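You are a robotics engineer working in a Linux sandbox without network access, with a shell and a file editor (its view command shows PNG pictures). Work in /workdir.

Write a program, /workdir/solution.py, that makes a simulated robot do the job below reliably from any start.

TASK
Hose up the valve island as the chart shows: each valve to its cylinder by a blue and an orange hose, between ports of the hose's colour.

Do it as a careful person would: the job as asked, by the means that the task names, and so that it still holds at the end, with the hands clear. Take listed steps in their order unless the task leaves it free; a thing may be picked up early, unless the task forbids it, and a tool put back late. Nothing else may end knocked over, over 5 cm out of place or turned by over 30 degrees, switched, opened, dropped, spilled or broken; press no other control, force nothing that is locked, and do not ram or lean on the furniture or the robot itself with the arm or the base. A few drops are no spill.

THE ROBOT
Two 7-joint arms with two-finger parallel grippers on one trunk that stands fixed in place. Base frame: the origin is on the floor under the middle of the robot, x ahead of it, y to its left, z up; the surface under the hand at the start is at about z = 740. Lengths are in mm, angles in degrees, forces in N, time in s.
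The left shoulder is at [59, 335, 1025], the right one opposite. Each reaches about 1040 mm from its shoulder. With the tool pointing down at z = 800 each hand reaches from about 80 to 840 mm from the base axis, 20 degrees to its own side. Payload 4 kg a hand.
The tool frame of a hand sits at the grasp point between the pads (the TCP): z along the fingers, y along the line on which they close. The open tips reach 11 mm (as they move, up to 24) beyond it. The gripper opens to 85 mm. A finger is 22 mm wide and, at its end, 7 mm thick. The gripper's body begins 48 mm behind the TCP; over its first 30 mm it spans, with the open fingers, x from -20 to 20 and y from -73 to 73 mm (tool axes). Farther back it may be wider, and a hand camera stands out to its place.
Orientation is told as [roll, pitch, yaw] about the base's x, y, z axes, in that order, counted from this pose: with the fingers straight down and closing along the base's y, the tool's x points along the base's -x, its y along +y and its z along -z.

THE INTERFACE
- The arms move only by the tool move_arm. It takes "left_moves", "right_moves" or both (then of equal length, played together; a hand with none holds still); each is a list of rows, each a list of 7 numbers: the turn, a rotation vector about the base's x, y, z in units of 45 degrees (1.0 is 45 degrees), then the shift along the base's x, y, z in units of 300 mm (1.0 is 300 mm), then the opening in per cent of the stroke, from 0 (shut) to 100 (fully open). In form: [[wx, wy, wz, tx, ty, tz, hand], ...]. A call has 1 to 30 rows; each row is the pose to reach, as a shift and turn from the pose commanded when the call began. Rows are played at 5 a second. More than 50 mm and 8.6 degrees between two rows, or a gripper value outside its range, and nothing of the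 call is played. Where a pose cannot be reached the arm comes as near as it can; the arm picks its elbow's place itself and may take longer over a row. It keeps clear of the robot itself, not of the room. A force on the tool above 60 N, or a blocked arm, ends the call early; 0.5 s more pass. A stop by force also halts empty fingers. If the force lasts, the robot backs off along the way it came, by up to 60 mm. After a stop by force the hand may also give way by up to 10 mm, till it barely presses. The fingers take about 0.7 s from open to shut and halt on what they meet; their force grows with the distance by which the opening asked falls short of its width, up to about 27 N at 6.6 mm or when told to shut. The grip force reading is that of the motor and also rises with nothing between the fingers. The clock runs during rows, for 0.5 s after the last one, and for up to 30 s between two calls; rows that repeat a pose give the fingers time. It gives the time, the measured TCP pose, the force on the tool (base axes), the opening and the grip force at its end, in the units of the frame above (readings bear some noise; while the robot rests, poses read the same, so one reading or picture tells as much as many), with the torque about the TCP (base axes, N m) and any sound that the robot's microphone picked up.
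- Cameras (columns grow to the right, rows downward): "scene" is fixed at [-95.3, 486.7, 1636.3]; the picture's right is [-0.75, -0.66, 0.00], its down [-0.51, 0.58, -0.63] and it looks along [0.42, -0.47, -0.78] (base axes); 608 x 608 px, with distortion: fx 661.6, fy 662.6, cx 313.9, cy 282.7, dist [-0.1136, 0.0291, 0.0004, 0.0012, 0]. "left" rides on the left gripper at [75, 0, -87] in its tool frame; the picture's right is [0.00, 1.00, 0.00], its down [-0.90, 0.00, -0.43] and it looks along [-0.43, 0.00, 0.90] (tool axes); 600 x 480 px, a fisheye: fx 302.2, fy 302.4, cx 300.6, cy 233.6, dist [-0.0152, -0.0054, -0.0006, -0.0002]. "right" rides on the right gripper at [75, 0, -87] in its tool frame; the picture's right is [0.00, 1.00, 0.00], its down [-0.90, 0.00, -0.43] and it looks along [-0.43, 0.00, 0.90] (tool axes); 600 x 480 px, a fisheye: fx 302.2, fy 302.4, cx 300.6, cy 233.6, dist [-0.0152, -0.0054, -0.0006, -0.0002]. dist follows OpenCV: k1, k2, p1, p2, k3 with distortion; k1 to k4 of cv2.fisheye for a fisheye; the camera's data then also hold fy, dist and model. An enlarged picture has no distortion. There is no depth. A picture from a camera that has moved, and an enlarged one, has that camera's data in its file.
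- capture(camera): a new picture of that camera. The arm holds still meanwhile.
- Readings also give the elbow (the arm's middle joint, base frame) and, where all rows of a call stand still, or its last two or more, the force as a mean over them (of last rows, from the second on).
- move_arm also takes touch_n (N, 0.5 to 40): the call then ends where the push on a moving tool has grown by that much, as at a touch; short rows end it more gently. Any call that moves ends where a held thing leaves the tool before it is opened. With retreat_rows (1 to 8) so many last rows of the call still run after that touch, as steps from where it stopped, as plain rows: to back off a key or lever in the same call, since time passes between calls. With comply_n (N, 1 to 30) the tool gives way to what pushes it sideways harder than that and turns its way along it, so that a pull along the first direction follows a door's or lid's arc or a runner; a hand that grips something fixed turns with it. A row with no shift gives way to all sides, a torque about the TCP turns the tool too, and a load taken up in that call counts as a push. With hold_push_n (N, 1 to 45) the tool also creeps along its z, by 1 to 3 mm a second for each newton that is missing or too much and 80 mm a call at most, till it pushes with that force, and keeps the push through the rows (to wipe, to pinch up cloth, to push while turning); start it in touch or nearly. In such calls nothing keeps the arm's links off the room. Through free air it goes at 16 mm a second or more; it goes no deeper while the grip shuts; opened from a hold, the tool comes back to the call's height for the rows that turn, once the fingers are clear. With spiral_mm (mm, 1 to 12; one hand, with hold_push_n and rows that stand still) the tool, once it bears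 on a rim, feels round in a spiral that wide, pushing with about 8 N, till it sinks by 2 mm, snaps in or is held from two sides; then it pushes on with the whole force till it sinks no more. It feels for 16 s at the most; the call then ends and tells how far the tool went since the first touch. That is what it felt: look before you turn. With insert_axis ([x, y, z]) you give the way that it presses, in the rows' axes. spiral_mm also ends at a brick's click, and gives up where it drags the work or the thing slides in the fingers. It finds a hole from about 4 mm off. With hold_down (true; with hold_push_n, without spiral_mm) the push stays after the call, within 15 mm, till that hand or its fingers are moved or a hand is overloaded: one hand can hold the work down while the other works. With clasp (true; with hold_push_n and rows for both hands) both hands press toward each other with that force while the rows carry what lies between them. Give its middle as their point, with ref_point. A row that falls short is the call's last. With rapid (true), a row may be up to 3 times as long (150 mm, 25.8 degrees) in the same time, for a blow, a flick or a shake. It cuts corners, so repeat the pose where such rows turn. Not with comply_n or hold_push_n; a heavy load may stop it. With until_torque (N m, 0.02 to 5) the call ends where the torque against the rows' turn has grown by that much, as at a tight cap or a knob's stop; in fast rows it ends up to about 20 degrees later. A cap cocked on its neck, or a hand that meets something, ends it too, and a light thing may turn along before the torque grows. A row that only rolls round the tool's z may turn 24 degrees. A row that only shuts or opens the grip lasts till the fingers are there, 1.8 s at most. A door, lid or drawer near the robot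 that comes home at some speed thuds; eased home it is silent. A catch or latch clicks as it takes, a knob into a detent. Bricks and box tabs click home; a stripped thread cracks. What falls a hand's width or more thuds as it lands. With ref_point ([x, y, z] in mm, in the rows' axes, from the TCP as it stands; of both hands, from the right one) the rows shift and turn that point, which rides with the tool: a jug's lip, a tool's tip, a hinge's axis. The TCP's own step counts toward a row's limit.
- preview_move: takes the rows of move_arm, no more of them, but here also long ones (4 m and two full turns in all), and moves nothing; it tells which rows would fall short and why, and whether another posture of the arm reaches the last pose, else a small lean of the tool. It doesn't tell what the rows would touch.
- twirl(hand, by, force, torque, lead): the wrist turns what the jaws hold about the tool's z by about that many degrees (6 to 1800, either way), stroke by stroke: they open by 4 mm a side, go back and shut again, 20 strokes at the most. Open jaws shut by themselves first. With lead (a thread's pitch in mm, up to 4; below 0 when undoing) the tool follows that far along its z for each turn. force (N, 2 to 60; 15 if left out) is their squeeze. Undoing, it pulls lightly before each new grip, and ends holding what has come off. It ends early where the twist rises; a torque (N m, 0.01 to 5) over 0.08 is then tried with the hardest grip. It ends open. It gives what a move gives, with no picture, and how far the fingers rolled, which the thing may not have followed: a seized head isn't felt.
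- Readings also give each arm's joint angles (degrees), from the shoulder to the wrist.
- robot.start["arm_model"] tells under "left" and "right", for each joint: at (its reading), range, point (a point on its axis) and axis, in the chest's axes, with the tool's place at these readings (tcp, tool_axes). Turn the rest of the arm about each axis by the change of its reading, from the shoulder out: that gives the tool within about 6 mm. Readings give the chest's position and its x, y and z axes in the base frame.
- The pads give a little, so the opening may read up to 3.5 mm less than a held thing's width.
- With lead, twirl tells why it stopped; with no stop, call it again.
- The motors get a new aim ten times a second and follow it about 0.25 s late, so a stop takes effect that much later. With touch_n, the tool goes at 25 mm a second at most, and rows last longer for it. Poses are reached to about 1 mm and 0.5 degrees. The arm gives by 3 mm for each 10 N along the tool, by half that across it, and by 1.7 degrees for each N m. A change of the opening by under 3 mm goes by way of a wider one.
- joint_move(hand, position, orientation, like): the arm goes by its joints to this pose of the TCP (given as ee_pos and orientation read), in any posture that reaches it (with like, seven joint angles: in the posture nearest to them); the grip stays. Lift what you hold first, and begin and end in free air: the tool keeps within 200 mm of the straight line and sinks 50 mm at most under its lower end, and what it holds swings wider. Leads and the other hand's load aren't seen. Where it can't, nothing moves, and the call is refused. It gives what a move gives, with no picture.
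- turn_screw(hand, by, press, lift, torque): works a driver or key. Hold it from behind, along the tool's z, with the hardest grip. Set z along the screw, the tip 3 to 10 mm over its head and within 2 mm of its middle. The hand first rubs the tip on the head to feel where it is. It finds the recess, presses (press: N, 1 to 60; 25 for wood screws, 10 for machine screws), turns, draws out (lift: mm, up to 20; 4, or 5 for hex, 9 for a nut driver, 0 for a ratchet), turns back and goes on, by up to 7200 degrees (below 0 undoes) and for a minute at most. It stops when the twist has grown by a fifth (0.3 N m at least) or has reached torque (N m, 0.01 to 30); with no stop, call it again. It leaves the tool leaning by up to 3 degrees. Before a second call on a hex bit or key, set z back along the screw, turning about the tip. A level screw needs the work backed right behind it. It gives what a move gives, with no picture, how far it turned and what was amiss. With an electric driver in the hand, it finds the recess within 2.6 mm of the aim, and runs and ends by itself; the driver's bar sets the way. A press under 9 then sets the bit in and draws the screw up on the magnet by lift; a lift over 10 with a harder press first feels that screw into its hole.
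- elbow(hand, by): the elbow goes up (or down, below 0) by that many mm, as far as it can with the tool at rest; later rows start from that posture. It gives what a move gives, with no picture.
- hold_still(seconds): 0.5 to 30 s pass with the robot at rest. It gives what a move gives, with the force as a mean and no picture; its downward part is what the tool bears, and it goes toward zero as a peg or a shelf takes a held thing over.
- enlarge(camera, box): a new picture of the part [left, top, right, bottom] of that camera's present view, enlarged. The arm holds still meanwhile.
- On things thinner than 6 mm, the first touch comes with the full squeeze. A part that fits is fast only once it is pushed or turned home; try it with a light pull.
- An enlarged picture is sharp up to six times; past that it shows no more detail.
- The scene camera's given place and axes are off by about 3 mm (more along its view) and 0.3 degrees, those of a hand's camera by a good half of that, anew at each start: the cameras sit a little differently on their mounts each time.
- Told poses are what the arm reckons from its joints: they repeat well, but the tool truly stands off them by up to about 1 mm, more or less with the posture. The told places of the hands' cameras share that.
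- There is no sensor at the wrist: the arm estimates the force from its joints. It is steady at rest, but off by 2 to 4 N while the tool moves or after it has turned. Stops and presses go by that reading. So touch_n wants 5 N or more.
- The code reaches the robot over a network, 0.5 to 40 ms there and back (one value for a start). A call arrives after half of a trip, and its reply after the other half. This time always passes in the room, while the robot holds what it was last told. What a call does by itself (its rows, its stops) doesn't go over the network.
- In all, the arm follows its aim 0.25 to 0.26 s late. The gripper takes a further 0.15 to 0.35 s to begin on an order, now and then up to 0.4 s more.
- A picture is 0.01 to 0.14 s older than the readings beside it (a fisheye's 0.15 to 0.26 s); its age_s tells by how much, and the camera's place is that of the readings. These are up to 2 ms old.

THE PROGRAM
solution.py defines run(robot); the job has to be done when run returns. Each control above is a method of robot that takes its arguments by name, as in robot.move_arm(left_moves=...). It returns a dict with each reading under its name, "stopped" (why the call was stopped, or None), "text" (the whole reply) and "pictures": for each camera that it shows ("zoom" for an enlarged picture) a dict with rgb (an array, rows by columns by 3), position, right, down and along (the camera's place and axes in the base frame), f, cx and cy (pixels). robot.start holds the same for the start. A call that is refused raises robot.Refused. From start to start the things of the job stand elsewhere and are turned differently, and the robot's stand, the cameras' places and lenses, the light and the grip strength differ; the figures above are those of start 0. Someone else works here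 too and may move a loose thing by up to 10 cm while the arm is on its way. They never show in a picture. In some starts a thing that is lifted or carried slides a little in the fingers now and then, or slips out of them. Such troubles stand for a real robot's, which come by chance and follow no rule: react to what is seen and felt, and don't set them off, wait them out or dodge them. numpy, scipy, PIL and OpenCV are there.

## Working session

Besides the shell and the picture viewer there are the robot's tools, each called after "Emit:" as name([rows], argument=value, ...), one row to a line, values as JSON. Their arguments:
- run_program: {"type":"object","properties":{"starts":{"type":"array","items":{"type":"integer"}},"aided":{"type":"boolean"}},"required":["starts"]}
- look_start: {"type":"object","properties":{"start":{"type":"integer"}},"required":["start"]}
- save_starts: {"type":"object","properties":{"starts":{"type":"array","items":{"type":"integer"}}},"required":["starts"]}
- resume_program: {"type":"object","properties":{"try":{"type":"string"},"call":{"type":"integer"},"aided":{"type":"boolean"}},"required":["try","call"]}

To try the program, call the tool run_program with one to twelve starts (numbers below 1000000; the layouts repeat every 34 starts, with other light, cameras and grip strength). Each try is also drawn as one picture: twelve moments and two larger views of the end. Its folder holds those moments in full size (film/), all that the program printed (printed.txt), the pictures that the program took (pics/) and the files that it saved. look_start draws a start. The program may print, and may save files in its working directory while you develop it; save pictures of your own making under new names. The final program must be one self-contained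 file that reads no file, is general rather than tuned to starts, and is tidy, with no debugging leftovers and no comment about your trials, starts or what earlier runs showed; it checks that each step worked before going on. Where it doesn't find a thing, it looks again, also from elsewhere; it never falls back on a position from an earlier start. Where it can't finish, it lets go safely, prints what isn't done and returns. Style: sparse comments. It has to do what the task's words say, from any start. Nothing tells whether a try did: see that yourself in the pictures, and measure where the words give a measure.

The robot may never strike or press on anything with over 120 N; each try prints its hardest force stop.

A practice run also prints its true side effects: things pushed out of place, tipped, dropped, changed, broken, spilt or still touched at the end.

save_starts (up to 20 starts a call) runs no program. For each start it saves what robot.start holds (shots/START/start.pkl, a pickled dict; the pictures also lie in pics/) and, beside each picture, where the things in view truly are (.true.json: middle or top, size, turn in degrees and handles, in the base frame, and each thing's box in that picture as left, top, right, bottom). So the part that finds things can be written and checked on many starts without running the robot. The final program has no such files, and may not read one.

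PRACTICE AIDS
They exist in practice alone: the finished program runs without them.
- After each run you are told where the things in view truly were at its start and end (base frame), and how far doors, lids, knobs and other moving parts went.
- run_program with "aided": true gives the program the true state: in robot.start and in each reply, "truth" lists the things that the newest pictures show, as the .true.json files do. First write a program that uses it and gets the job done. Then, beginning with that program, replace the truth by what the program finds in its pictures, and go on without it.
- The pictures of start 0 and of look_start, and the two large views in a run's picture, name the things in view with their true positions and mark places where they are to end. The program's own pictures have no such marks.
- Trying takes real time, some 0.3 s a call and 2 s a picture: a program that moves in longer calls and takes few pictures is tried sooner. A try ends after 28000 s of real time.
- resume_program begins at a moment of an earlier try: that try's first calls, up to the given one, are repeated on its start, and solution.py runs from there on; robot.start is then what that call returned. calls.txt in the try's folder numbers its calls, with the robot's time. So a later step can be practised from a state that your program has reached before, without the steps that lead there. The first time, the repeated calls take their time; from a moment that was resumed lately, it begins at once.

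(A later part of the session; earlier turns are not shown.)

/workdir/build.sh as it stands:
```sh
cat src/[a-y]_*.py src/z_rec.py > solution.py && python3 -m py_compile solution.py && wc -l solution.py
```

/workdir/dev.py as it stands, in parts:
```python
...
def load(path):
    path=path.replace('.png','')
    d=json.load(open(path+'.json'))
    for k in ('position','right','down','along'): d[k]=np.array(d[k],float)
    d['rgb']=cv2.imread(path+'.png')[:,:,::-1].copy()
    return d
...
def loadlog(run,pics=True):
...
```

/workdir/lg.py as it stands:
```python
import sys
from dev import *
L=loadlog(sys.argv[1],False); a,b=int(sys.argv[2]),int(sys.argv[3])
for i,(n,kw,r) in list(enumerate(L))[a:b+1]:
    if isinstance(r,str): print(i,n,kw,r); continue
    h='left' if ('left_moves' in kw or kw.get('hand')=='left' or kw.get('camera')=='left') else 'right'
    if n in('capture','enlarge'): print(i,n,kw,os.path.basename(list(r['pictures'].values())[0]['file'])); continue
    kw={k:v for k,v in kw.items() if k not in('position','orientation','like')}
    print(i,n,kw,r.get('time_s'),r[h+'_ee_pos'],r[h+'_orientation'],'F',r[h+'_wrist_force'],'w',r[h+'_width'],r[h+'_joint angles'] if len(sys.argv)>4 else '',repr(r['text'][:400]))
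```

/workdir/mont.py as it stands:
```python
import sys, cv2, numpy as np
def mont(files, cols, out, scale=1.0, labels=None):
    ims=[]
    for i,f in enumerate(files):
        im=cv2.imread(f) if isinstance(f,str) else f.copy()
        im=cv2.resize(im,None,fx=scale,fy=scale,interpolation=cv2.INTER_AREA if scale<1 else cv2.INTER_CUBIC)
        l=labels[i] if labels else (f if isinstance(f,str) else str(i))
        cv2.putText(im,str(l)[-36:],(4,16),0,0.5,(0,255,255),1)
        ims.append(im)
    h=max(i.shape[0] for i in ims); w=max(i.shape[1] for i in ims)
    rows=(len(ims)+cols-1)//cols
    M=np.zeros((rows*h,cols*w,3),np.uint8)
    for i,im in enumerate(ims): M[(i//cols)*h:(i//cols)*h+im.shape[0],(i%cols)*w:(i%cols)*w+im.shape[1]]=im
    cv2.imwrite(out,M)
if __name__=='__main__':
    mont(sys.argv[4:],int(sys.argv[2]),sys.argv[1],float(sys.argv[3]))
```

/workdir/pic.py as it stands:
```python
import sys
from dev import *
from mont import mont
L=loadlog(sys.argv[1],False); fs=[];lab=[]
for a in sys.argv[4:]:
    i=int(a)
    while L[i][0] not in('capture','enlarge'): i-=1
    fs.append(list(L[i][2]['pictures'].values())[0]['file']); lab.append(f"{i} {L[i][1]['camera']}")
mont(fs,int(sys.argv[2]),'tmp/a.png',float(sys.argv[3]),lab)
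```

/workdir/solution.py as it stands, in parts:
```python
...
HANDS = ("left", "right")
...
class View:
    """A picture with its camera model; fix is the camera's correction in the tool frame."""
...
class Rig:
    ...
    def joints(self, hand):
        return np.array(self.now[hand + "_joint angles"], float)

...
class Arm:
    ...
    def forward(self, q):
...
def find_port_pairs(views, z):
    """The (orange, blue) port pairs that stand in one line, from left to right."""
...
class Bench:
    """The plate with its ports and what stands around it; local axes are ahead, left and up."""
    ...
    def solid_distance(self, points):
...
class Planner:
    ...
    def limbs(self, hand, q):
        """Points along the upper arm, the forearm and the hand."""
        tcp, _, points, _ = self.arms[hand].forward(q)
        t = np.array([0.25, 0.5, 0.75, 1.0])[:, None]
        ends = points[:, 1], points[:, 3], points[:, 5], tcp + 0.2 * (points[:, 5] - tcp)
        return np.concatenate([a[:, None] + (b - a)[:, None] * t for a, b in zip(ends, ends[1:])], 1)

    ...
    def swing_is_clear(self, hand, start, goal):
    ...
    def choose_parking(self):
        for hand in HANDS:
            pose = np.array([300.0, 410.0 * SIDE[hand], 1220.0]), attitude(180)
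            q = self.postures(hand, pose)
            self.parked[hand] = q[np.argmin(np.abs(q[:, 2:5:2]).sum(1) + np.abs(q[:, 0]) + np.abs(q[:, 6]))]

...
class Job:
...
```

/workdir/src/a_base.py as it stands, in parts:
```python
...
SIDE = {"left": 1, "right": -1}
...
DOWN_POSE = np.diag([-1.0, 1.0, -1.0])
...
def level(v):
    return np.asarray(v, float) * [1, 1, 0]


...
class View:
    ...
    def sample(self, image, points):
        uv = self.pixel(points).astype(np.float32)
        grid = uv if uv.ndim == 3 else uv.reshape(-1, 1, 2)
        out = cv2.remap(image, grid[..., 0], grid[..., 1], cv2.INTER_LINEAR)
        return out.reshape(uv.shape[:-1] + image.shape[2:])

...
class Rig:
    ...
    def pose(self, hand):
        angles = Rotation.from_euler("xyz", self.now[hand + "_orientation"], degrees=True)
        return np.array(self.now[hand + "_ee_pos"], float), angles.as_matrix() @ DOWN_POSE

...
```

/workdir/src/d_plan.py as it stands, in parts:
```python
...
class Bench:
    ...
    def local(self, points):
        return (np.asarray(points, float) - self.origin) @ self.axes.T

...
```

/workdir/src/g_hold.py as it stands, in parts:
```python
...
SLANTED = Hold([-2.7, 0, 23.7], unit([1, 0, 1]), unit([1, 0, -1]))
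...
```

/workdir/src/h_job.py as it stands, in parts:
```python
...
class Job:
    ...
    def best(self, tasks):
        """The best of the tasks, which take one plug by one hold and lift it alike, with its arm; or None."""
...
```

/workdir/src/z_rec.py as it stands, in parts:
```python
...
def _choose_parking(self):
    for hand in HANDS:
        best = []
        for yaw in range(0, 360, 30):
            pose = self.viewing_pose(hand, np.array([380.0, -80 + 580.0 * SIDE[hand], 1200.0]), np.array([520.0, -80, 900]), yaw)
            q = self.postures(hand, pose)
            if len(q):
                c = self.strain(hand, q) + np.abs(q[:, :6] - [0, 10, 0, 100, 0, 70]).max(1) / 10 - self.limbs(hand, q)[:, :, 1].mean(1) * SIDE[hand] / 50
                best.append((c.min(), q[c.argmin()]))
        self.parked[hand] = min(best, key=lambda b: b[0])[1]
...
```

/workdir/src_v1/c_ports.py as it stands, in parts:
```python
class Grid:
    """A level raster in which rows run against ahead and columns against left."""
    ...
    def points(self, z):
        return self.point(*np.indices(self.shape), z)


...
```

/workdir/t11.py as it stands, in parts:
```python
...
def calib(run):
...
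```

Emit:
run_program(starts=[12,0])

```text
start 12: the program ran to its end; ended at 12 s after 1 calls; force stops 0; side effects: none; picture: runs/012_start12/film.png
truly, at the start (base frame, mm): blue air hose middle [387.0, 224.0, 744.0]; blue hose plug middle [368.0, 41.0, 747.0], turned -8.0 degrees; blue hose plug middle [383.0, 408.0, 747.0], turned -1.0 degrees; blue air hose middle [382.0, 136.0, 743.0]; blue hose plug middle [378.0, -48.0, 747.0], turned 1.0 degrees; blue hose plug middle [374.0, 320.0, 747.0], turned -2.0 degrees; blue air hose middle [517.0, 182.0, 743.0]; blue hose plug middle [493.0, -1.0, 747.0], turned -6.0 degrees; blue hose plug middle [529.0, 366.0, 747.0], turned -6.0 degrees; orange air hose middle [346.0, -393.0, 743.0]; orange hose plug middle [328.0, -209.0, 747.0], turned 4.0 degrees; orange hose plug middle [352.0, -577.0, 747.0], turned 4.0 degrees; orange air hose middle [417.0, -373.0, 744.0]; orange hose plug middle [422.0, -189.0, 747.0], turned -4.0 degrees; orange hose plug middle [401.0, -557.0, 747.0], turned -3.0 degrees; orange air hose middle [418.0, -281.0, 743.0]
truly, at the end (base frame, mm): blue air hose middle [387.0, 224.0, 744.0]; blue hose plug middle [368.0, 41.0, 747.0], turned -8.0 degrees; blue hose plug middle [383.0, 408.0, 747.0], turned -1.0 degrees; blue air hose middle [382.0, 136.0, 743.0]; blue hose plug middle [378.0, -48.0, 747.0], turned 1.0 degrees; blue hose plug middle [374.0, 320.0, 747.0], turned -2.0 degrees; blue air hose middle [517.0, 182.0, 743.0]; blue hose plug middle [493.0, -1.0, 747.0], turned -6.0 degrees; blue hose plug middle [529.0, 366.0, 747.0], turned -6.0 degrees; orange air hose middle [346.0, -393.0, 743.0]; orange hose plug middle [328.0,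 -209.0, 747.0], turned 4.0 degrees; orange hose plug middle [352.0, -577.0, 747.0], turned 4.0 degrees; orange air hose middle [417.0, -373.0, 744.0]; orange hose plug middle [422.0, -189.0, 747.0], turned -4.0 degrees; orange hose plug middle [401.0, -557.0, 747.0], turned -3.0 degrees; orange air hose middle [418.0, -281.0, 743.0]
Not done: the idle arm cannot be taken out of the way

start 0: the program ran to its end; ended at 12 s after 1 calls; force stops 0; side effects: none; picture: runs/012_start0/film.png
truly, at the start (base frame, mm): blue air hose middle [251.0, 132.0, 743.0]; blue hose plug middle [258.0, -52.0, 747.0], turned 4.0 degrees; blue hose plug middle [232.0, 316.0, 747.0], turned 4.0 degrees; blue air hose middle [325.0, 200.0, 743.0]; blue hose plug middle [322.0, 19.0, 747.0], turned 14.0 degrees; blue hose plug middle [323.0, 383.0, 747.0], turned 6.0 degrees; blue air hose middle [330.0, 168.0, 744.0]; blue hose plug middle [369.0, -9.0, 747.0], turned 2.0 degrees; blue hose plug middle [275.0, 341.0, 747.0], turned 2.0 degrees; orange air hose middle [313.0, -437.0, 743.0]; orange hose plug middle [271.0, -257.0, 747.0], turned 11.0 degrees; orange hose plug middle [344.0, -619.0, 747.0], turned 11.0 degrees; orange air hose middle [361.0, -269.0, 744.0]; orange hose plug middle [307.0, -93.0, 747.0], turned 9.0 degrees; orange hose plug middle [415.0, -446.0, 747.0], turned 17.0 degrees; orange air hose middle [355.0, -346.0, 743.0]
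truly, at the end (base frame, mm): blue air hose middle [251.0, 132.0, 743.0]; blue hose plug middle [258.0, -52.0, 747.0], turned 4.0 degrees; blue hose plug middle [232.0, 316.0, 747.0], turned 4.0 degrees; blue air hose middle [325.0, 200.0, 743.0]; blue hose plug middle [322.0, 19.0, 747.0], turned 14.0 degrees; blue hose plug middle [323.0, 383.0, 747.0], turned 6.0 degrees; blue air hose middle [330.0, 168.0, 744.0]; blue hose plug middle [369.0, -9.0, 747.0], turned 2.0 degrees; blue hose plug middle [275.0, 341.0, 747.0], turned 2.0 degrees; orange air hose middle [313.0, -437.0, 743.0]; orange hose plug middle [271.0, -257.0, 747.0], turned 11.0 degrees; orange hose plug middle [344.0, -619.0, 747.0], turned 11.0 degrees; orange air hose middle [361.0, -269.0, 744.0]; orange hose plug middle [307.0, -93.0, 747.0], turned 9.0 degrees; orange hose plug middle [415.0, -446.0, 747.0], turned 17.0 degrees; orange air hose middle [355.0, -346.0, 743.0]
Not done: the idle arm cannot be taken out of the way
```

```bash
cd /workdir; for s in 12 0; do grep -v obs runs/012_start$s/printed.txt | cut -c1-200; done
```

```text
Not done: the idle arm cannot be taken out of the way
Not done: the idle arm cannot be taken out of the way
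```

```bash
cd /workdir && python3 lg.py 012_start12 0 3 j | cut -c1-400; cat runs/012_start12/calls.txt | cut -c1-300; python3 - <<'E'
import json
L=json.load(open('/workdir/runs/012_start12/log.json')); print(L[1][1], L[0][2]['left_joint angles'], L[0][2]['arm_model']['left']['range'])
E
```

```text
0 start {} 0.0 [526.7, -240.0, 1004.7] [0.0, 0.0, 0.0] F [0.0, 0.0, 0.0] w 85.1 [-20.1, 34.0, -53.1, 81.4, 27.2, 78.1, 146.1] ''
1 joint_move {'hand': 'right'} 12.3 [346.0, -552.4, 1177.1] [-59.8, -14.6, 150.4] F [1.3, -2.5, 3.4] w 85.1 [74.9, -62.5, 77.2, 74.9, 3.0, 100.2, -31.8] ''
1 12.3 s joint_move
{'hand': 'right', 'position': [345.60079393264584, -552.1309510156926, 1177.057400034939], 'orientation': [-59.81732559652426, -14.825843455493489, 150.36201146153024], 'like': [75.04233501530713, -62.919357288616084, 76.58510394029487, 74.87744548176194, 3.3887011923202848, 100.3227755029866, -32.62262692319609]} [2.6, 31.1, -31.9, 77.1, 16.3, 76.3, 145.5] [[-175.0, 175.0], [-126.0, 126.0], [-175.0, 175.0], [2.0, 145.0], [-175.0, 175.0], [-117.0, 117.0], [-175.0, 175.0]]
```

```bash
cd /workdir && cat > t16.py <<'E'
from t11 import *
L=loadlog('012_start12')
class R: start=L[0][2]; Refused=Exception
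for p in R.start['pictures'].values():
    for k in('position','right','down','along'): p[k]=np.array(p[k])
exec("def _choose_parking"+open('src/z_rec.py').read().split("def _choose_parking")[1])
job=Job(R); P=job.plan; P.choose_parking(); print(P.parked)
pairs=find_port_pairs([View(R.start["pictures"][h]) for h in HANDS],788); P.bench=b=Bench(pairs)
for h in HANDS:
    q=job.rig.joints(h)+np.linspace(0,1,25)[:,None]*(P.parked[h]-job.rig.joints(h))
    print(h,P.swing_is_clear(h,job.rig.joints(h),P.parked[h])); print(P.arms[h].forward(q)[0][::3]); print(b.solid_distance(P.limbs(h,q)).min(1))
E
python3 t16.py; sed -n '/    def park(/,/def viewing_pose/p' solution.py | head -8
```

```text
{'left': array([-68.96,  35.89, -23.8 ,  88.5 , -41.24, 102.7 , 143.86]), 'right': array([ 75.04, -62.92,  76.59,  74.88,   3.39, 100.32, -32.62])}
left False
[[ 522.82  147.35 1004.68]
 [ 505.75  203.35  994.63]
 [ 485.31  248.88  991.94]
 [ 465.25  285.68  996.36]
 [ 448.16  316.58 1007.4 ]
 [ 435.18  345.04 1024.39]
 [ 425.89  374.57 1046.49]
 [ 418.4   408.07 1072.73]
 [ 409.68  447.39 1102.03]]
[257.97 257.82 258.73 260.58 263.25 266.65 270.68 275.23 278.98 267.81 256.78 245.93 227.03 200.81 175.1  150.   125.58 101.93  79.12  57.23  36.32  16.48  -2.24 -19.78 -36.08]
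right True
[[ 526.46 -240.56 1004.25]
 [ 514.76 -253.1  1069.35]
 [ 488.52 -267.07 1153.68]
 [ 444.42 -290.82 1237.08]
 [ 390.56 -332.82 1300.29]
 [ 342.78 -393.73 1328.98]
 [ 316.63 -463.15 1316.17]
 [ 319.35 -522.47 1262.89]
 [ 345.6  -552.13 1177.06]]
[255.96 268.53 283.58 301.2  321.39 344.02 368.83 389.7  390.15 390.1  389.54 388.48 386.94 384.9  382.39 379.4  375.97 372.09 367.78 363.08 357.98 352.53 346.73 340.63 334.24]
    def park(self, hand):
        """Takes the hand up and to its own side, out of the other's way."""
        goal = self.parked[hand]
        if self.is_parked(hand) or self.swing(hand, goal):
            return True
        p, r = (x[0] for x in self.arms[hand].forward(goal[None])[:2])
        here, tool = self.rig.pose(hand)
        upright = attitude(bearing(tool[:, 1]) - 90)
```

```bash
cd /workdir && python3 - <<'E'
s=open('src/z_rec.py').read()
s=s.replace("                best.append((c.min()","                c += 100 * (self.limbs(hand, q)[:, :, 1].max(1) > 520)\n                best.append((c.min()")
s=s.replace("-80 + 580.0 * SIDE[hand], 1200.0","-100 + 540.0 * SIDE[hand], 1220.0")
open('src/z_rec.py','w').write(s)
E
sh build.sh; python3 t16.py | grep -v "^ \|^\["
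```

```text
1429 solution.py
{'left': array([ -52.78,   24.58,  -22.4 ,   76.86,  -43.23,  103.91, -143.84]), 'right': array([ 82.03, -69.92,  86.27,  69.23,   2.9 , 103.12,  67.87])}
left True
right True
```

Emit:
run_program(starts=[12,0])

```text
start 12: the program ran to its end; ended at 864 s after 471 calls; force stops 0; side effects: none; picture: runs/013_start12/film.png
truly, at the start (base frame, mm): blue air hose middle [387.0, 224.0, 744.0]; blue hose plug middle [368.0, 41.0, 747.0], turned -8.0 degrees; blue hose plug middle [383.0, 408.0, 747.0], turned -1.0 degrees; blue air hose middle [382.0, 136.0, 743.0]; blue hose plug middle [378.0, -48.0, 747.0], turned 1.0 degrees; blue hose plug middle [374.0, 320.0, 747.0], turned -2.0 degrees; blue air hose middle [517.0, 182.0, 743.0]; blue hose plug middle [493.0, -1.0, 747.0], turned -6.0 degrees; blue hose plug middle [529.0, 366.0, 747.0], turned -6.0 degrees; orange air hose middle [346.0, -393.0, 743.0]; orange hose plug middle [328.0, -209.0, 747.0], turned 4.0 degrees; orange hose plug middle [352.0, -577.0, 747.0], turned 4.0 degrees; orange air hose middle [417.0, -373.0, 744.0]; orange hose plug middle [422.0, -189.0, 747.0], turned -4.0 degrees; orange hose plug middle [401.0, -557.0, 747.0], turned -3.0 degrees; orange air hose middle [418.0, -281.0, 743.0]
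truly, at the end (base frame, mm): blue air hose middle [625.0, -226.0, 871.0]; blue hose plug middle [610.0, -335.0, 798.0], turned -114.0 degrees; blue hose plug middle [610.0, -100.0, 798.0], turned 64.0 degrees; blue air hose middle [633.0, -163.0, 881.0]; blue hose plug middle [610.0, -240.0, 798.0], turned -116.0 degrees; blue hose plug middle [610.0, -62.0, 797.0], turned 62.0 degrees; blue air hose middle [637.0, -29.0, 872.0]; blue hose plug middle [610.0, -138.0, 798.0], turned -60.0 degrees; blue hose plug middle [610.0, 85.0, 798.0], turned 63.0 degrees; orange air hose middle [563.0, -120.0, 820.0]; orange hose plug middle [505.0, 31.0, 749.0], turned 41.0 degrees; orange hose plug middle [570.0, -240.0, 798.0], turned -113.0 degrees; orange air hose middle [401.0, -371.0, 743.0]; orange hose plug middle [372.0, -190.0, 747.0], turned 11.0 degrees; orange hose plug middle [401.0, -555.0, 747.0], turned -3.0 degrees; orange air hose middle [600.0, -218.0, 866.0]
ank and bears again, or is held from two 1.7
[358 677s] pull 0.3 8.3
[363 684s]    obs done
[368 702s]   cand [-170.9  -48.7  747. ] [-0.9  0.4  0. ] True 252.71 16.36 1.0 836.48
[368 702s]   cand [-197.6  -93.4  747. ] [-0.2  1.   0. ] True 243.02 230.02 -0.01 752.13
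[368 702s]   cand [-242.2 -112.6  747. ] [-0.1  1.   0. ] True 271.25 274.31 -0.18 744.75
[368 702s] SHIFT right [-170.9  -48.7  747. ] [-151.   -11.1    0. ] 1.2
[373 712s] close True [747.4 335.2  -0.7  -2.2] [1.3 1.1 0. ] [4.3 4.3 4.3 4.9 4.9 4.9]
[386 732s]   cand [-149.1   -9.1  747. ] [-0.8  0.6  0. ] True 270.54 44.54 0.58 821.88
[386 732s]   cand [-196.7  -92.6  747. ] [-0.2  1.   0. ] True 242.72 234.28 0.45 746.75
[386 732s]   cand [-241.1 -111.9  747. ] [-0.1  1.   0. ] True 270.64 287.24 0.55 744.99
[386 732s] TRAIL right (2, 'orange') back 155.08 0.68
[391 740s] close True [746.7 321.1  -2.2  -0.9] [ 0.8 -0.2  0. ] [10.7 10.7 10.7]
[396 746s] in hand [ 0.5 -0.4 -0.5  0.6 -0.4 15.6] 0.12 free [ 0.4 -0.1 -2.2] 0.1 15.6
[398 748s]    obs 0
[400 750s]    obs 1
[402 753s]    obs 2
[404 754s]    obs 3
[406 756s]    obs 4
[407 756s] in hand [ 0.4 -0.4  0.   0.6 -1.1 15.5] 0.16 free [ 0.5 -0.1  3. ] 0.13 15.6
[409 762s] pressed [-0.2  1.2 -0.4] True 15.6 and): it sank and bears again, or is held from two 0.2
[411 764s] pull 1.2 9.4
[416 772s]    obs done
[424 782s]   cand [-168.6 -453.2  747. ] 0.36 17.24
[424 782s]   cand [-196.9  -92.5  747. ] 0.36 None
[424 782s]   cand [-217.1 -475.2  747. ] 0.36 13.22
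[424 782s]   cand [-241.4 -111.8  747. ] 0.36 14.16
[424 782s] LEAD right (4, 'orange') [-217.1 -475.2  747. ] rest [-211.4   31.2    0. ] back 155.08 13.22
[429 797s] close True [746.   93.9  -1.7  -1.2] [-1.   1.6  0. ] [10.1 10.1 10.1]
[434 804s] in hand [-0.1 -0.5 -0.3 -1.  -2.  15.6] 0.09 free [-0.3 -0.1 -1.4] 0.07 15.6
[436 806s]    obs 0
[438 809s]    obs 1
[440 811s]    obs 2
[442 813s]    obs 3
[444 814s]    obs 4
[446 816s]    obs 5
[448 818s]    obs 6
[450 822s]    obs 7
[452 826s]    obs 8
[454 827s]    obs 9
[456 829s]    obs 10
[457 829s] in hand [-0.2 -0.5 -0.2 -0.3 -2.  15.5] 0.12 free [-0.1 -0.2  2.6] 0.1 15.6
[459 834s] pressed [-0.5  0.9 -1. ] True 15.6 and): it sank and bears again, or is held from two -2.6
[461 837s] pull 1.9 12.3
[466 843s]    obs done
[470 849s]   cand [-196.9  -91.9  747. ] [-0.2  1.   0. ] True 202.7 275.73 -0.15 746.95
[470 849s]   cand [-62.9 129.8 748.4] [-0.3  0.9 -0.3] True 277.0 48.85 0.58 847.61
Not done: a orange plug lies out of reach

start 0: the program ran to its end; ended at 284 s after 145 calls; force stops 0; side effects: none; picture: runs/013_start0/film.png
truly, at the start (base frame, mm): blue air hose middle [251.0, 132.0, 743.0]; blue hose plug middle [258.0, -52.0, 747.0], turned 4.0 degrees; blue hose plug middle [232.0, 316.0, 747.0], turned 4.0 degrees; blue air hose middle [325.0, 200.0, 743.0]; blue hose plug middle [322.0, 19.0, 747.0], turned 14.0 degrees; blue hose plug middle [323.0, 383.0, 747.0], turned 6.0 degrees; blue air hose middle [330.0, 168.0, 744.0]; blue hose plug middle [369.0, -9.0, 747.0], turned 2.0 degrees; blue hose plug middle [275.0, 341.0, 747.0], turned 2.0 degrees; orange air hose middle [313.0, -437.0, 743.0]; orange hose plug middle [271.0, -257.0, 747.0], turned 11.0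 degrees; orange hose plug middle [344.0, -619.0, 747.0], turned 11.0 degrees; orange air hose middle [361.0, -269.0, 744.0]; orange hose plug middle [307.0, -93.0, 747.0], turned 9.0 degrees; orange hose plug middle [415.0, -446.0, 747.0], turned 17.0 degrees; orange air hose middle [355.0, -346.0, 743.0]
truly, at the end (base frame, mm): blue air hose middle [415.0, -91.0, 787.0]; blue hose plug middle [301.0, 24.0, 747.0], turned -144.0 degrees; blue hose plug middle [510.0, -100.0, 798.0], turned 64.0 degrees; blue air hose middle [326.0, 200.0, 743.0]; blue hose plug middle [323.0, 18.0, 747.0], turned 12.0 degrees; blue hose plug middle [323.0, 383.0, 747.0], turned 6.0 degrees; blue air hose middle [330.0, 168.0, 744.0]; blue hose plug middle [369.0, -9.0, 747.0], turned 2.0 degrees; blue hose plug middle [275.0, 341.0, 747.0], turned 2.0 degrees; orange air hose middle [313.0, -437.0, 743.0]; orange hose plug middle [271.0, -257.0, 747.0], turned 11.0 degrees; orange hose plug middle [344.0, -619.0, 747.0], turned 11.0 degrees; orange air hose middle [361.0, -269.0, 744.0]; orange hose plug middle [307.0, -93.0, 747.0], turned 9.0 degrees; orange hose plug middle [415.0, -446.0, 747.0], turned 18.0 degrees; orange air hose middle [355.0, -346.0, 743.0]
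6  746.7] 0.56 3.82
[27 79s] LEAD right (2, 'blue') [-238.   413.6  746.7] rest [-152.3 -192.3    0. ] back 155.01 3.82
[33 104s] close True [747.2  94.5   2.   -4.1] [ 0.2 -0.9  0. ] [11. 11. 11.]
[38 111s] in hand [-0.1 -0.3  0.2  0.   1.2 15.5] 0.17 free [-0.3  0.7 -3. ] 0.14 15.6
[40 114s]    obs 0
[42 116s]    obs 1
[44 118s]    obs 2
[46 120s]    obs 3
[48 123s]    obs 4
[50 124s]    obs 5
[52 126s]    obs 6
[54 130s]    obs 7
[56 133s]    obs 8
[58 134s]    obs 9
[60 136s]    obs 10
[61 136s] in hand [-0.2 -0.3  0.5 -0.2  1.2 15.4] 0.24 free [-0.1  0.3  2.6] 0.23 15.6
[63 141s] pressed [-1.   0.6 -1.3] True 15.6 and): it sank and bears again, or is held from two 0.7
[65 143s] pull 1.9 8.7
[70 151s]    obs done
[74 155s]   cand [-108.7 -209.8  746.7] [-0.6 -0.8 -0. ] True 257.11 15.0 1.0 845.89
[74 155s] SHIFT right [-108.7 -209.8  746.7] [-140.7 -200.7    0. ] 3.1
[79 165s] close True [748.1  52.4  16.3  -3.3] [-0.5  0.4  1.6] [-0.9 -0.9 -0.9  3.1  3.1  3.1]
[92 185s]   cand [-140.2 -202.6  746.7] [-0.8 -0.6 -0. ] True 271.15 21.12 0.79 841.85
[92 185s] SHIFT right [-140.2 -202.6  746.7] [-147.7 -157.5    0. ] 3.31
[97 196s] close True [746.8  38.7   7.1  -1.7] [0.9 2.  0. ] [6.7 6.7 6.7 7.1 7.1 7.1]
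[110 216s]   cand [-150.3 -162.6  746.7] [-1.  -0.2  0. ] True 250.3 75.82 0.92 899.45
[110 216s] SHIFT right [-150.3 -162.6  746.7] [-167.8  129.8    0. ] 3.21
[115 225s] close True [746.3 194.7 -13.   -3.6] [0.9 0.9 1.3] [14.  14.  14.  14.5 14.5 14.5]
[128 246s]   cand [-100.7   93.4  746.7] [ 0. -1.  0.] True 168.85 436.88 0.45 744.49
[128 246s]   cand [-147.6  119.1  756.1] [ 0.2 -1.  -0.1] False 222.28 449.9 0.33 756.19
[132 252s]   cand [-100.7   93.4  746.7] [ 0. -1.  0.] True 168.85 437.26 0.76 744.68
[132 252s]   cand [-148.4  119.9  756.6] [ 0.2 -1.   0. ] False 223.39 452.26 0.58 753.28
[136 258s]   cand [-100.7   93.4  746.7] [ 0. -1.  0.] True 168.85 437.26 0.76 744.68
[136 258s]   cand [-148.4  119.9  756.6] [ 0.2 -1.   0. ] False 223.39 452.26 0.58 753.28
[140 264s]   cand [-100.7   93.4  746.7] [ 0. -1.  0.] True 168.85 435.99 0.79 747.23
[140 264s]   cand [-148.4  119.9  756.6] [ 0.2 -1.   0. ] False 223.39 452.26 0.58 753.28
[144 271s]   cand [-100.7   93.4  746.7] [ 0. -1.  0.] True 168.85 435.99 0.79 747.23
[144 271s]   cand [-148.4  119.9  756.6] [ 0.2 -1.   0. ] False 223.39 452.26 0.58 753.28
[144 271s]   cand [158.9 -69.6 814.1] [ 0.3  0.2 -0.9] False 137.8 244.13 0.67 1082.22
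Not done: the free end of a blue hose was not found
```

```bash
cd /workdir; for s in 12 0; do grep -v obs runs/013_start$s/printed.txt | cut -c1-200; done
```

```text
[18 68s] calibration 0.04 [0.1 0.1 0.1] [2 5 8 8 8 8 8 8 6 8 4 4]
[18 68s] bench [ 569.5 -100.1    0. ] 739.99 [2 5 8 8 8 8 8 8 6 8 4 4]
[26 80s]   cand [-185.9  506.9  747. ] 0.56 3.08
[26 80s] LEAD right (2, 'blue') [-185.9  506.9  747. ] rest [-152.3 -192.4    0. ] back 155.08 3.08
[32 107s] close True [744.7  89.5   1.5  -3.3] [ 0.6 -1.5  0. ] [10.2 10.2 10.2]
[37 113s] in hand [ 0.2 -0.5 -0.  -0.5 -0.4 15.5] 0.15 free [-0.1  0.6 -3.3] 0.13 15.6
[60 138s] in hand [ 0.  -0.5  0.4 -0.7  0.4 15.3] 0.22 free [0.1 0.2 1.7] 0.21 15.6
[62 144s] pressed [-0.5  0.9 -0.6] True 15.6 and): it sank and bears again, or is held from two -0.3
[64 147s] pull 1.2 9.7
[73 159s]   cand [-191.3   54.7  747. ] [ 0. -1. -0.] True 237.72 428.28 -1.0 744.99
[73 159s]   cand [-161.3 -157.9  747. ] [-1.  -0.3  0. ] True 255.85 24.24 1.0 840.64
[73 159s] SHIFT right [-161.3 -157.9  747. ] [-198.4  126.7    0. ] 2.64
[78 167s] close True [746.9 197.3 -13.2   4.4] [ 1.9 -0.   1.3] [-1.2 -1.2 -1.2  2.8  2.8  2.8]
[91 188s]   cand [-75.4 101.  747. ] [-0.1 -1.   0. ] True 153.42 406.69 0.27 749.13
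[91 188s]   cand [-191.2   54.4  747. ] [ 0. -1. -0.] True 237.53 424.69 0.53 745.04
[91 188s]   cand [-199.3  125.3  747. ] [-0.8  0.7  0. ] True 270.08 43.49 0.5 829.76
[91 188s] TRAIL right (5, 'blue') back 155.08 0.6
[96 196s] close True [747.  139.1 -12.   -4.8] [ 1.4 -0.   1.2] [0.1 0.1 0.1]
[101 202s] in hand [ 0.  -0.5  1.7 -0.7 -1.1 15.6] 0.17 free [-0.2  2.4 -2.6] 0.15 15.6
[112 212s] in hand [-0.2 -0.5  2.1 -0.7 -1.  15.4] 0.15 free [-0.1  2.   1.7] 0.14 15.6
[114 218s] pressed [-0.5  0.9 -0.5] True 15.6 and): it sank and bears again, or is held from two -1.4
[116 220s] pull 1.1 10.8
[130 260s]   cand [-194.4  417.1  747. ] 0.56 3.03
[130 260s] LEAD right (1, 'blue') [-194.4  417.1  747. ] rest [-152.3 -154.4    0. ] back 155.08 3.03
[136 287s] close True [747.8  87.7   3.3  -4.7] [-0.6  0.2  0. ] [10.5 10.5 10.5]
[141 294s] in hand [-0.3 -0.5  0.6 -0.2 -0.  15.5] 0.18 free [-0.5  1.1 -2.2] 0.16 15.6
[164 318s] in hand [-0.5 -0.5  1.1 -0.4  0.6 15.3] 0.26 free [-0.4  1.   1.2] 0.25 15.6
[166 332s] pressed [ 0.6  2.3 -0.9] True 15.6 and): it sank and bears again, or is held from two -2.9
[167 333s] pull 0.1 8.6
[176 343s]   cand [-102.3 -163.5  747. ] [-0.7 -0.7  0. ] True 246.67 14.31 0.99 862.08
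[176 343s] SHIFT right [-102.3 -163.5  747. ] [-202.6   72.     0. ] 2.66
[181 355s] close True [747.6  46.9  -5.8   4.4] [-0.4 -0.2  0. ] [4.6 4.6 4.6 5.1 5.1 5.1]
[194 376s]   cand [-76.5 100.8 747. ] [-0.1 -1.  -0. ] True 132.39 363.47 0.09 744.76
[194 376s]   cand [-202.8   69.5  747. ] [-0.9  0.5 -0. ] True 244.81 42.57 0.73 818.84
[194 376s] TRAIL right (4, 'blue') back 155.08 0.94
[199 386s] close True [745.5 330.5  -1.9   3.9] [1.7 0.9 0. ] [10.2 10.2 10.2]
[204 393s] in hand [ 0.5 -0.4 -0.5  0.1 -0.3 15.6] 0.13 free [ 0.1  0.7 -3.7] 0.1 15.6
[215 402s] in hand [ 0.2 -0.4  0.3  0.1  0.  15.4] 0.17 free [0.3 0.2 1.8] 0.16 15.6
[217 408s] pressed [-0.   1.  -0.2] True 15.6 and): it sank and bears again, or is held from two -1.6
[219 410s] pull 1.4 10.1
[233 448s]   cand [-40.  463.8 747. ] 0.56 3.08
[233 448s] LEAD right (0, 'blue') [-40.  463.8 747. ] rest [-152.4   -7.5    0. ] back 155.08 3.08
[239 475s] close True [745.3  84.4   1.6   2.8] [ 0.6 -0.7  0. ] [10.7 10.7 10.7]
[244 482s] in hand [-0.  -0.5  0.2 -0.3 -1.3 15.5] 0.13 free [-0.2  0.6 -2.9] 0.11 15.6
[267 505s] in hand [-0.2 -0.4  0.6 -0.5  0.2 15.3] 0.14 free [-0.1  0.5  2.4] 0.13 15.6
[269 519s] pressed [ 0.4  2.1 -1.3] True 15.6 and): it sank and bears again, or is held from two -2.6
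[271 521s] pull 1.3 11.8
[280 534s]   cand [-130.7   -6.7  747. ] [-0.6 -0.8  0. ] True 256.48 26.71 1.0 844.67
[280 534s] TRAIL left (3, 'blue') back -154.92 2.03
[286 559s] close True [748.2  50.8  -3.3  -3.6] [-1.2  0.9  0. ] [10.9 10.9 10.9]
[291 566s] in hand [-0.1 -0.3  0.3  0.1 -3.4 15.5] 0.1 free [-0.5  1.4 -4.7] 0.06 15.6
[302 575s] in hand [-0.2 -0.3  0.6  0.3 -2.9 15.5] 0.16 free [-0.2  0.4  0.6] 0.27 15.6
[304 581s] pressed [-0.7 -0.8 -1.1] True 15.6 and): it sank and bears again, or is held from two 0.3
[306 583s] pull 0.9 9.4
[320 615s]   cand [-101.3 -356.3  747. ] 0.36 4.11
[320 615s] LEAD left (5, 'orange') [-101.3 -356.3  747. ] rest [-159.9  -14.9    0. ] back 155.08 4.11
[326 634s] close True [747.8 287.8   2.8  -4.2] [-1.1  1.2  0. ] [10.9 10.9 10.9]
[331 640s] in hand [ 0.3 -0.5  0.2 -0.6 -2.1 15.6] 0.14 free [ 0.2  0.4 -1. ] 0.13 15.6
[354 664s] in hand [ 0.2 -0.4  0.5  0.2 -1.3 15.5] 0.14 free [0.3 0.4 2.8] 0.12 15.6
[356 674s] pressed [-0.8  0.8 -2.1] True 15.6 and): it sank and bears again, or is held from two 1.7
[358 677s] pull 0.3 8.3
[368 702s]   cand [-170.9  -48.7  747. ] [-0.9  0.4  0. ] True 252.71 16.36 1.0 836.48
[368 702s]   cand [-197.6  -93.4  747. ] [-0.2  1.   0. ] True 243.02 230.02 -0.01 752.13
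[368 702s]   cand [-242.2 -112.6  747. ] [-0.1  1.   0. ] True 271.25 274.31 -0.18 744.75
[368 702s] SHIFT right [-170.9  -48.7  747. ] [-151.   -11.1    0. ] 1.2
[373 712s] close True [747.4 335.2  -0.7  -2.2] [1.3 1.1 0. ] [4.3 4.3 4.3 4.9 4.9 4.9]
[386 732s]   cand [-149.1   -9.1  747. ] [-0.8  0.6  0. ] True 270.54 44.54 0.58 821.88
[386 732s]   cand [-196.7  -92.6  747. ] [-0.2  1.   0. ] True 242.72 234.28 0.45 746.75
[386 732s]   cand [-241.1 -111.9  747. ] [-0.1  1.   0. ] True 270.64 287.24 0.55 744.99
[386 732s] TRAIL right (2, 'orange') back 155.08 0.68
[391 740s] close True [746.7 321.1  -2.2  -0.9] [ 0.8 -0.2  0. ] [10.7 10.7 10.7]
[396 746s] in hand [ 0.5 -0.4 -0.5  0.6 -0.4 15.6] 0.12 free [ 0.4 -0.1 -2.2] 0.1 15.6
[407 756s] in hand [ 0.4 -0.4  0.   0.6 -1.1 15.5] 0.16 free [ 0.5 -0.1  3. ] 0.13 15.6
[409 762s] pressed [-0.2  1.2 -0.4] True 15.6 and): it sank and bears again, or is held from two 0.2
[411 764s] pull 1.2 9.4
[424 782s]   cand [-168.6 -453.2  747. ] 0.36 17.24
[424 782s]   cand [-196.9  -92.5  747. ] 0.36 None
[424 782s]   cand [-217.1 -475.2  747. ] 0.36 13.22
[424 782s]   cand [-241.4 -111.8  747. ] 0.36 14.16
[424 782s] LEAD right (4, 'orange') [-217.1 -475.2  747. ] rest [-211.4   31.2    0. ] back 155.08 13.22
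[429 797s] close True [746.   93.9  -1.7  -1.2] [-1.   1.6  0. ] [10.1 10.1 10.1]
[434 804s] in hand [-0.1 -0.5 -0.3 -1.  -2.  15.6] 0.09 free [-0.3 -0.1 -1.4] 0.07 15.6
[457 829s] in hand [-0.2 -0.5 -0.2 -0.3 -2.  15.5] 0.12 free [-0.1 -0.2  2.6] 0.1 15.6
[459 834s] pressed [-0.5  0.9 -1. ] True 15.6 and): it sank and bears again, or is held from two -2.6
[461 837s] pull 1.9 12.3
[470 849s]   cand [-196.9  -91.9  747. ] [-0.2  1.   0. ] True 202.7 275.73 -0.15 746.95
[470 849s]   cand [-62.9 129.8 748.4] [-0.3  0.9 -0.3] True 277.0 48.85 0.58 847.61
Not done: a orange plug lies out of reach
   REFUSED joint_move it found no way there; nothing moved
[19 66s] calibration 0.04 [0.2 0.1 0.1] [4 5 7 8 8 8 8 8 6 7 5 5]
[19 66s] bench [470.1 -99.6   0. ] 739.72 [4 5 7 8 8 8 8 8 6 7 5 5]
[27 79s]   cand [-238.   413.6  746.7] 0.56 3.82
[27 79s] LEAD right (2, 'blue') [-238.   413.6  746.7] rest [-152.3 -192.3    0. ] back 155.01 3.82
[33 104s] close True [747.2  94.5   2.   -4.1] [ 0.2 -0.9  0. ] [11. 11. 11.]
[38 111s] in hand [-0.1 -0.3  0.2  0.   1.2 15.5] 0.17 free [-0.3  0.7 -3. ] 0.14 15.6
[61 136s] in hand [-0.2 -0.3  0.5 -0.2  1.2 15.4] 0.24 free [-0.1  0.3  2.6] 0.23 15.6
[63 141s] pressed [-1.   0.6 -1.3] True 15.6 and): it sank and bears again, or is held from two 0.7
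[65 143s] pull 1.9 8.7
[74 155s]   cand [-108.7 -209.8  746.7] [-0.6 -0.8 -0. ] True 257.11 15.0 1.0 845.89
[74 155s] SHIFT right [-108.7 -209.8  746.7] [-140.7 -200.7    0. ] 3.1
[79 165s] close True [748.1  52.4  16.3  -3.3] [-0.5  0.4  1.6] [-0.9 -0.9 -0.9  3.1  3.1  3.1]
[92 185s]   cand [-140.2 -202.6  746.7] [-0.8 -0.6 -0. ] True 271.15 21.12 0.79 841.85
[92 185s] SHIFT right [-140.2 -202.6  746.7] [-147.7 -157.5    0. ] 3.31
[97 196s] close True [746.8  38.7   7.1  -1.7] [0.9 2.  0. ] [6.7 6.7 6.7 7.1 7.1 7.1]
[110 216s]   cand [-150.3 -162.6  746.7] [-1.  -0.2  0. ] True 250.3 75.82 0.92 899.45
[110 216s] SHIFT right [-150.3 -162.6  746.7] [-167.8  129.8    0. ] 3.21
[115 225s] close True [746.3 194.7 -13.   -3.6] [0.9 0.9 1.3] [14.  14.  14.  14.5 14.5 14.5]
[128 246s]   cand [-100.7   93.4  746.7] [ 0. -1.  0.] True 168.85 436.88 0.45 744.49
[128 246s]   cand [-147.6  119.1  756.1] [ 0.2 -1.  -0.1] False 222.28 449.9 0.33 756.19
[132 252s]   cand [-100.7   93.4  746.7] [ 0. -1.  0.] True 168.85 437.26 0.76 744.68
[132 252s]   cand [-148.4  119.9  756.6] [ 0.2 -1.   0. ] False 223.39 452.26 0.58 753.28
[136 258s]   cand [-100.7   93.4  746.7] [ 0. -1.  0.] True 168.85 437.26 0.76 744.68
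[136 258s]   cand [-148.4  119.9  756.6] [ 0.2 -1.   0. ] False 223.39 452.26 0.58 753.28
[140 264s]   cand [-100.7   93.4  746.7] [ 0. -1.  0.] True 168.85 435.99 0.79 747.23
[140 264s]   cand [-148.4  119.9  756.6] [ 0.2 -1.   0. ] False 223.39 452.26 0.58 753.28
[144 271s]   cand [-100.7   93.4  746.7] [ 0. -1.  0.] True 168.85 435.99 0.79 747.23
[144 271s]   cand [-148.4  119.9  756.6] [ 0.2 -1.   0. ] False 223.39 452.26 0.58 753.28
[144 271s]   cand [158.9 -69.6 814.1] [ 0.3  0.2 -0.9] False 137.8 244.13 0.67 1082.22
Not done: the free end of a blue hose was not found
```

```bash
cd /workdir && python3 pic.py 013_start12 4 0.8 39 41 43 45 47 49 51 53 55 57 59 69
```

```text
(no output)
```

View /workdir/tmp/a.png

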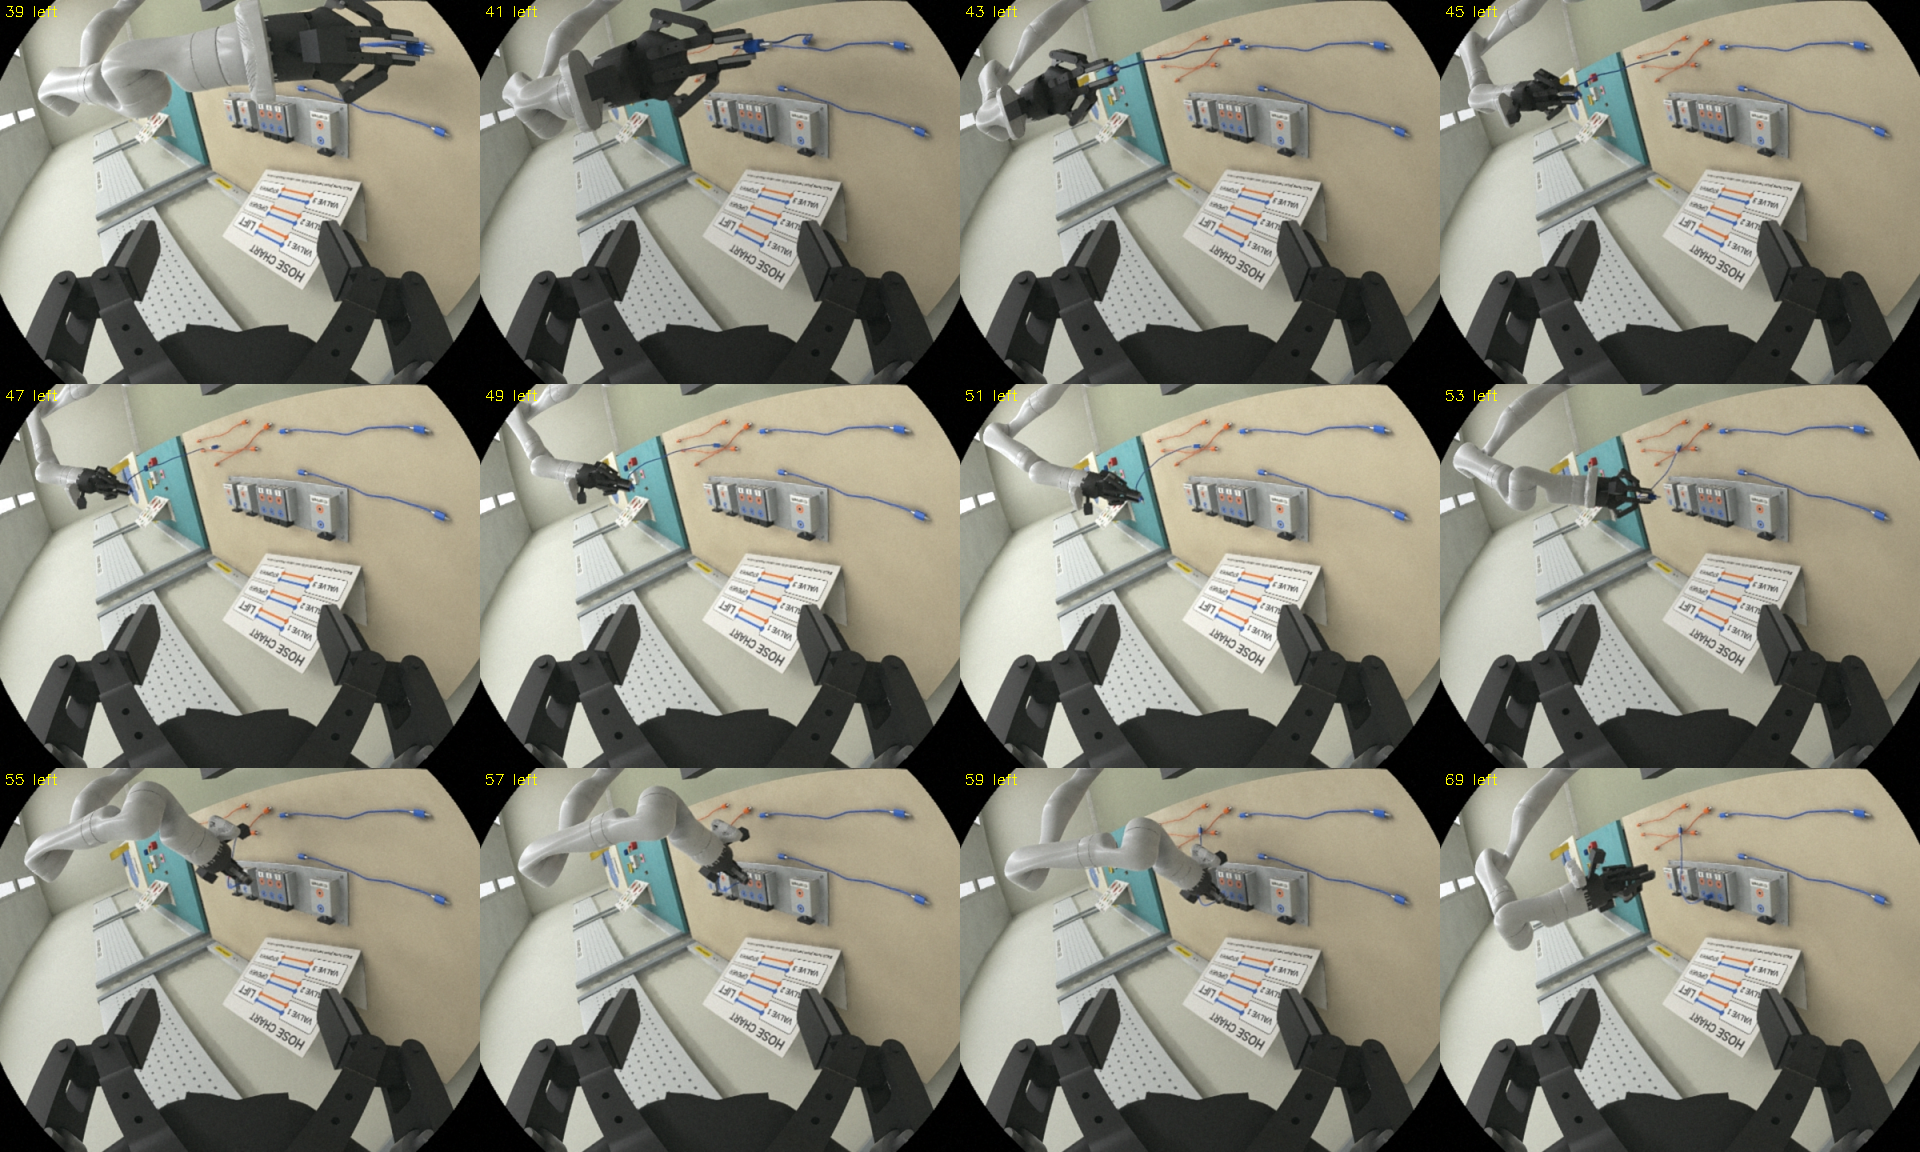

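```bash
cd /workdir && cat > t17.py <<'E'
from t11 import *
from mont import mont
import sys
run=sys.argv[1]; L,b,V=calib(run)
ims=[]
for first in map(int,sys.argv[2:]):
  for i in [first+2*k for k in (4,5,6,7,8)]:
    v=V[i]; h='right' if L[i][1]['camera']=='left' else 'left'
    r=L[i-1][2]; p=np.array(r[h+'_ee_pos']); R=Rotation.from_euler('xyz',r[h+'_orientation'],degrees=True).as_matrix()@DOWN_POSE
    c=p+R@SLANTED.centre; ax=R@SLANTED.axis
    print(i,b.local(c),ax)
    if i==first+8: c0=c; a0=ax
    g=Grid(c0,b.ahead,(-150,200),(-200,200),1.0); im=np.ascontiguousarray(v.sample(v.rgb,g.points(747))[...,::-1])
    for s in range(-100,101,50):
        q=level(c0)+s*a0-g.origin; cv2.circle(im,(int(200-q@b.left),int(200-q@b.ahead)),2 if s else 4,(0,0,0),-1)
    cv2.putText(im,str(i),(340,20),0,.6,(0,0,255)); ims.append(im)
mont(ims,5,'tmp/a.png',0.95)
E
python3 t17.py 013_start12 39 143 246 333 436
```

```text
calibration 0.043569325006065994 [0.13 0.13 0.1 ] [2 5 8 8 8 8 8 8 6 8 4 4]
47 [-127.92 -167.86 1135.08] [ 0.7   0.71 -0.  ]
49 [-117.47 -156.25 1074.61] [ 0.71  0.71 -0.  ]
51 [ -64.83 -103.91 1015.11] [0.71 0.71 0.01]
53 [-50.64 -33.99 952.82] [ 0.16  0.75 -0.64]
55 [-36.38  35.32 890.12] [ 0. -0. -1.]
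151 [-127.47 -129.52 1134.36] [0.71 0.71 0.  ]
153 [-117.47 -118.36 1074.43] [0.71 0.71 0.  ]
155 [ -63.69  -64.89 1014.46] [0.71 0.71 0.  ]
157 [-50.04   3.66 951.95] [ 0.16  0.75 -0.65]
159 [-37.31  73.23 888.78] [ 0.  0. -1.]
254 [-128.01   17.63 1135.06] [0.7  0.71 0.  ]
256 [-116.9    27.92 1074.76] [0.71 0.7  0.  ]
258 [ -64.03   81.65 1015.06] [0.71 0.7  0.  ]
260 [-51.39 150.32 952.27] [ 0.16  0.75 -0.65]
262 [-37.03 220.32 889.62] [ 0. -0. -1.]
341 [-139.27  -43.4  1134.53] [ 0.59 -0.81  0.  ]
343 [-130.44  -54.5  1073.75] [ 0.59 -0.81 -0.01]
345 [ -85.5  -115.84 1015.01] [ 0.59 -0.8   0.01]
347 [ -81.59 -157.69  952.63] [-0.13 -0.81 -0.58]
349 [ -77.48 -198.74  890.65] [ 0.    0.01 -1.  ]
444 [-182.94    9.19 1135.99] [ 0.78 -0.63  0.  ]
446 [-172.36   -0.03 1074.58] [ 0.78 -0.63 -0.  ]
448 [-113.48  -46.83 1015.71] [ 0.77 -0.63 -0.  ]
450 [-95.64 -76.82 953.05] [ 0.02 -0.84 -0.54]
452 [ -78.23 -103.86  889.32] [-0.  0. -1.]
```

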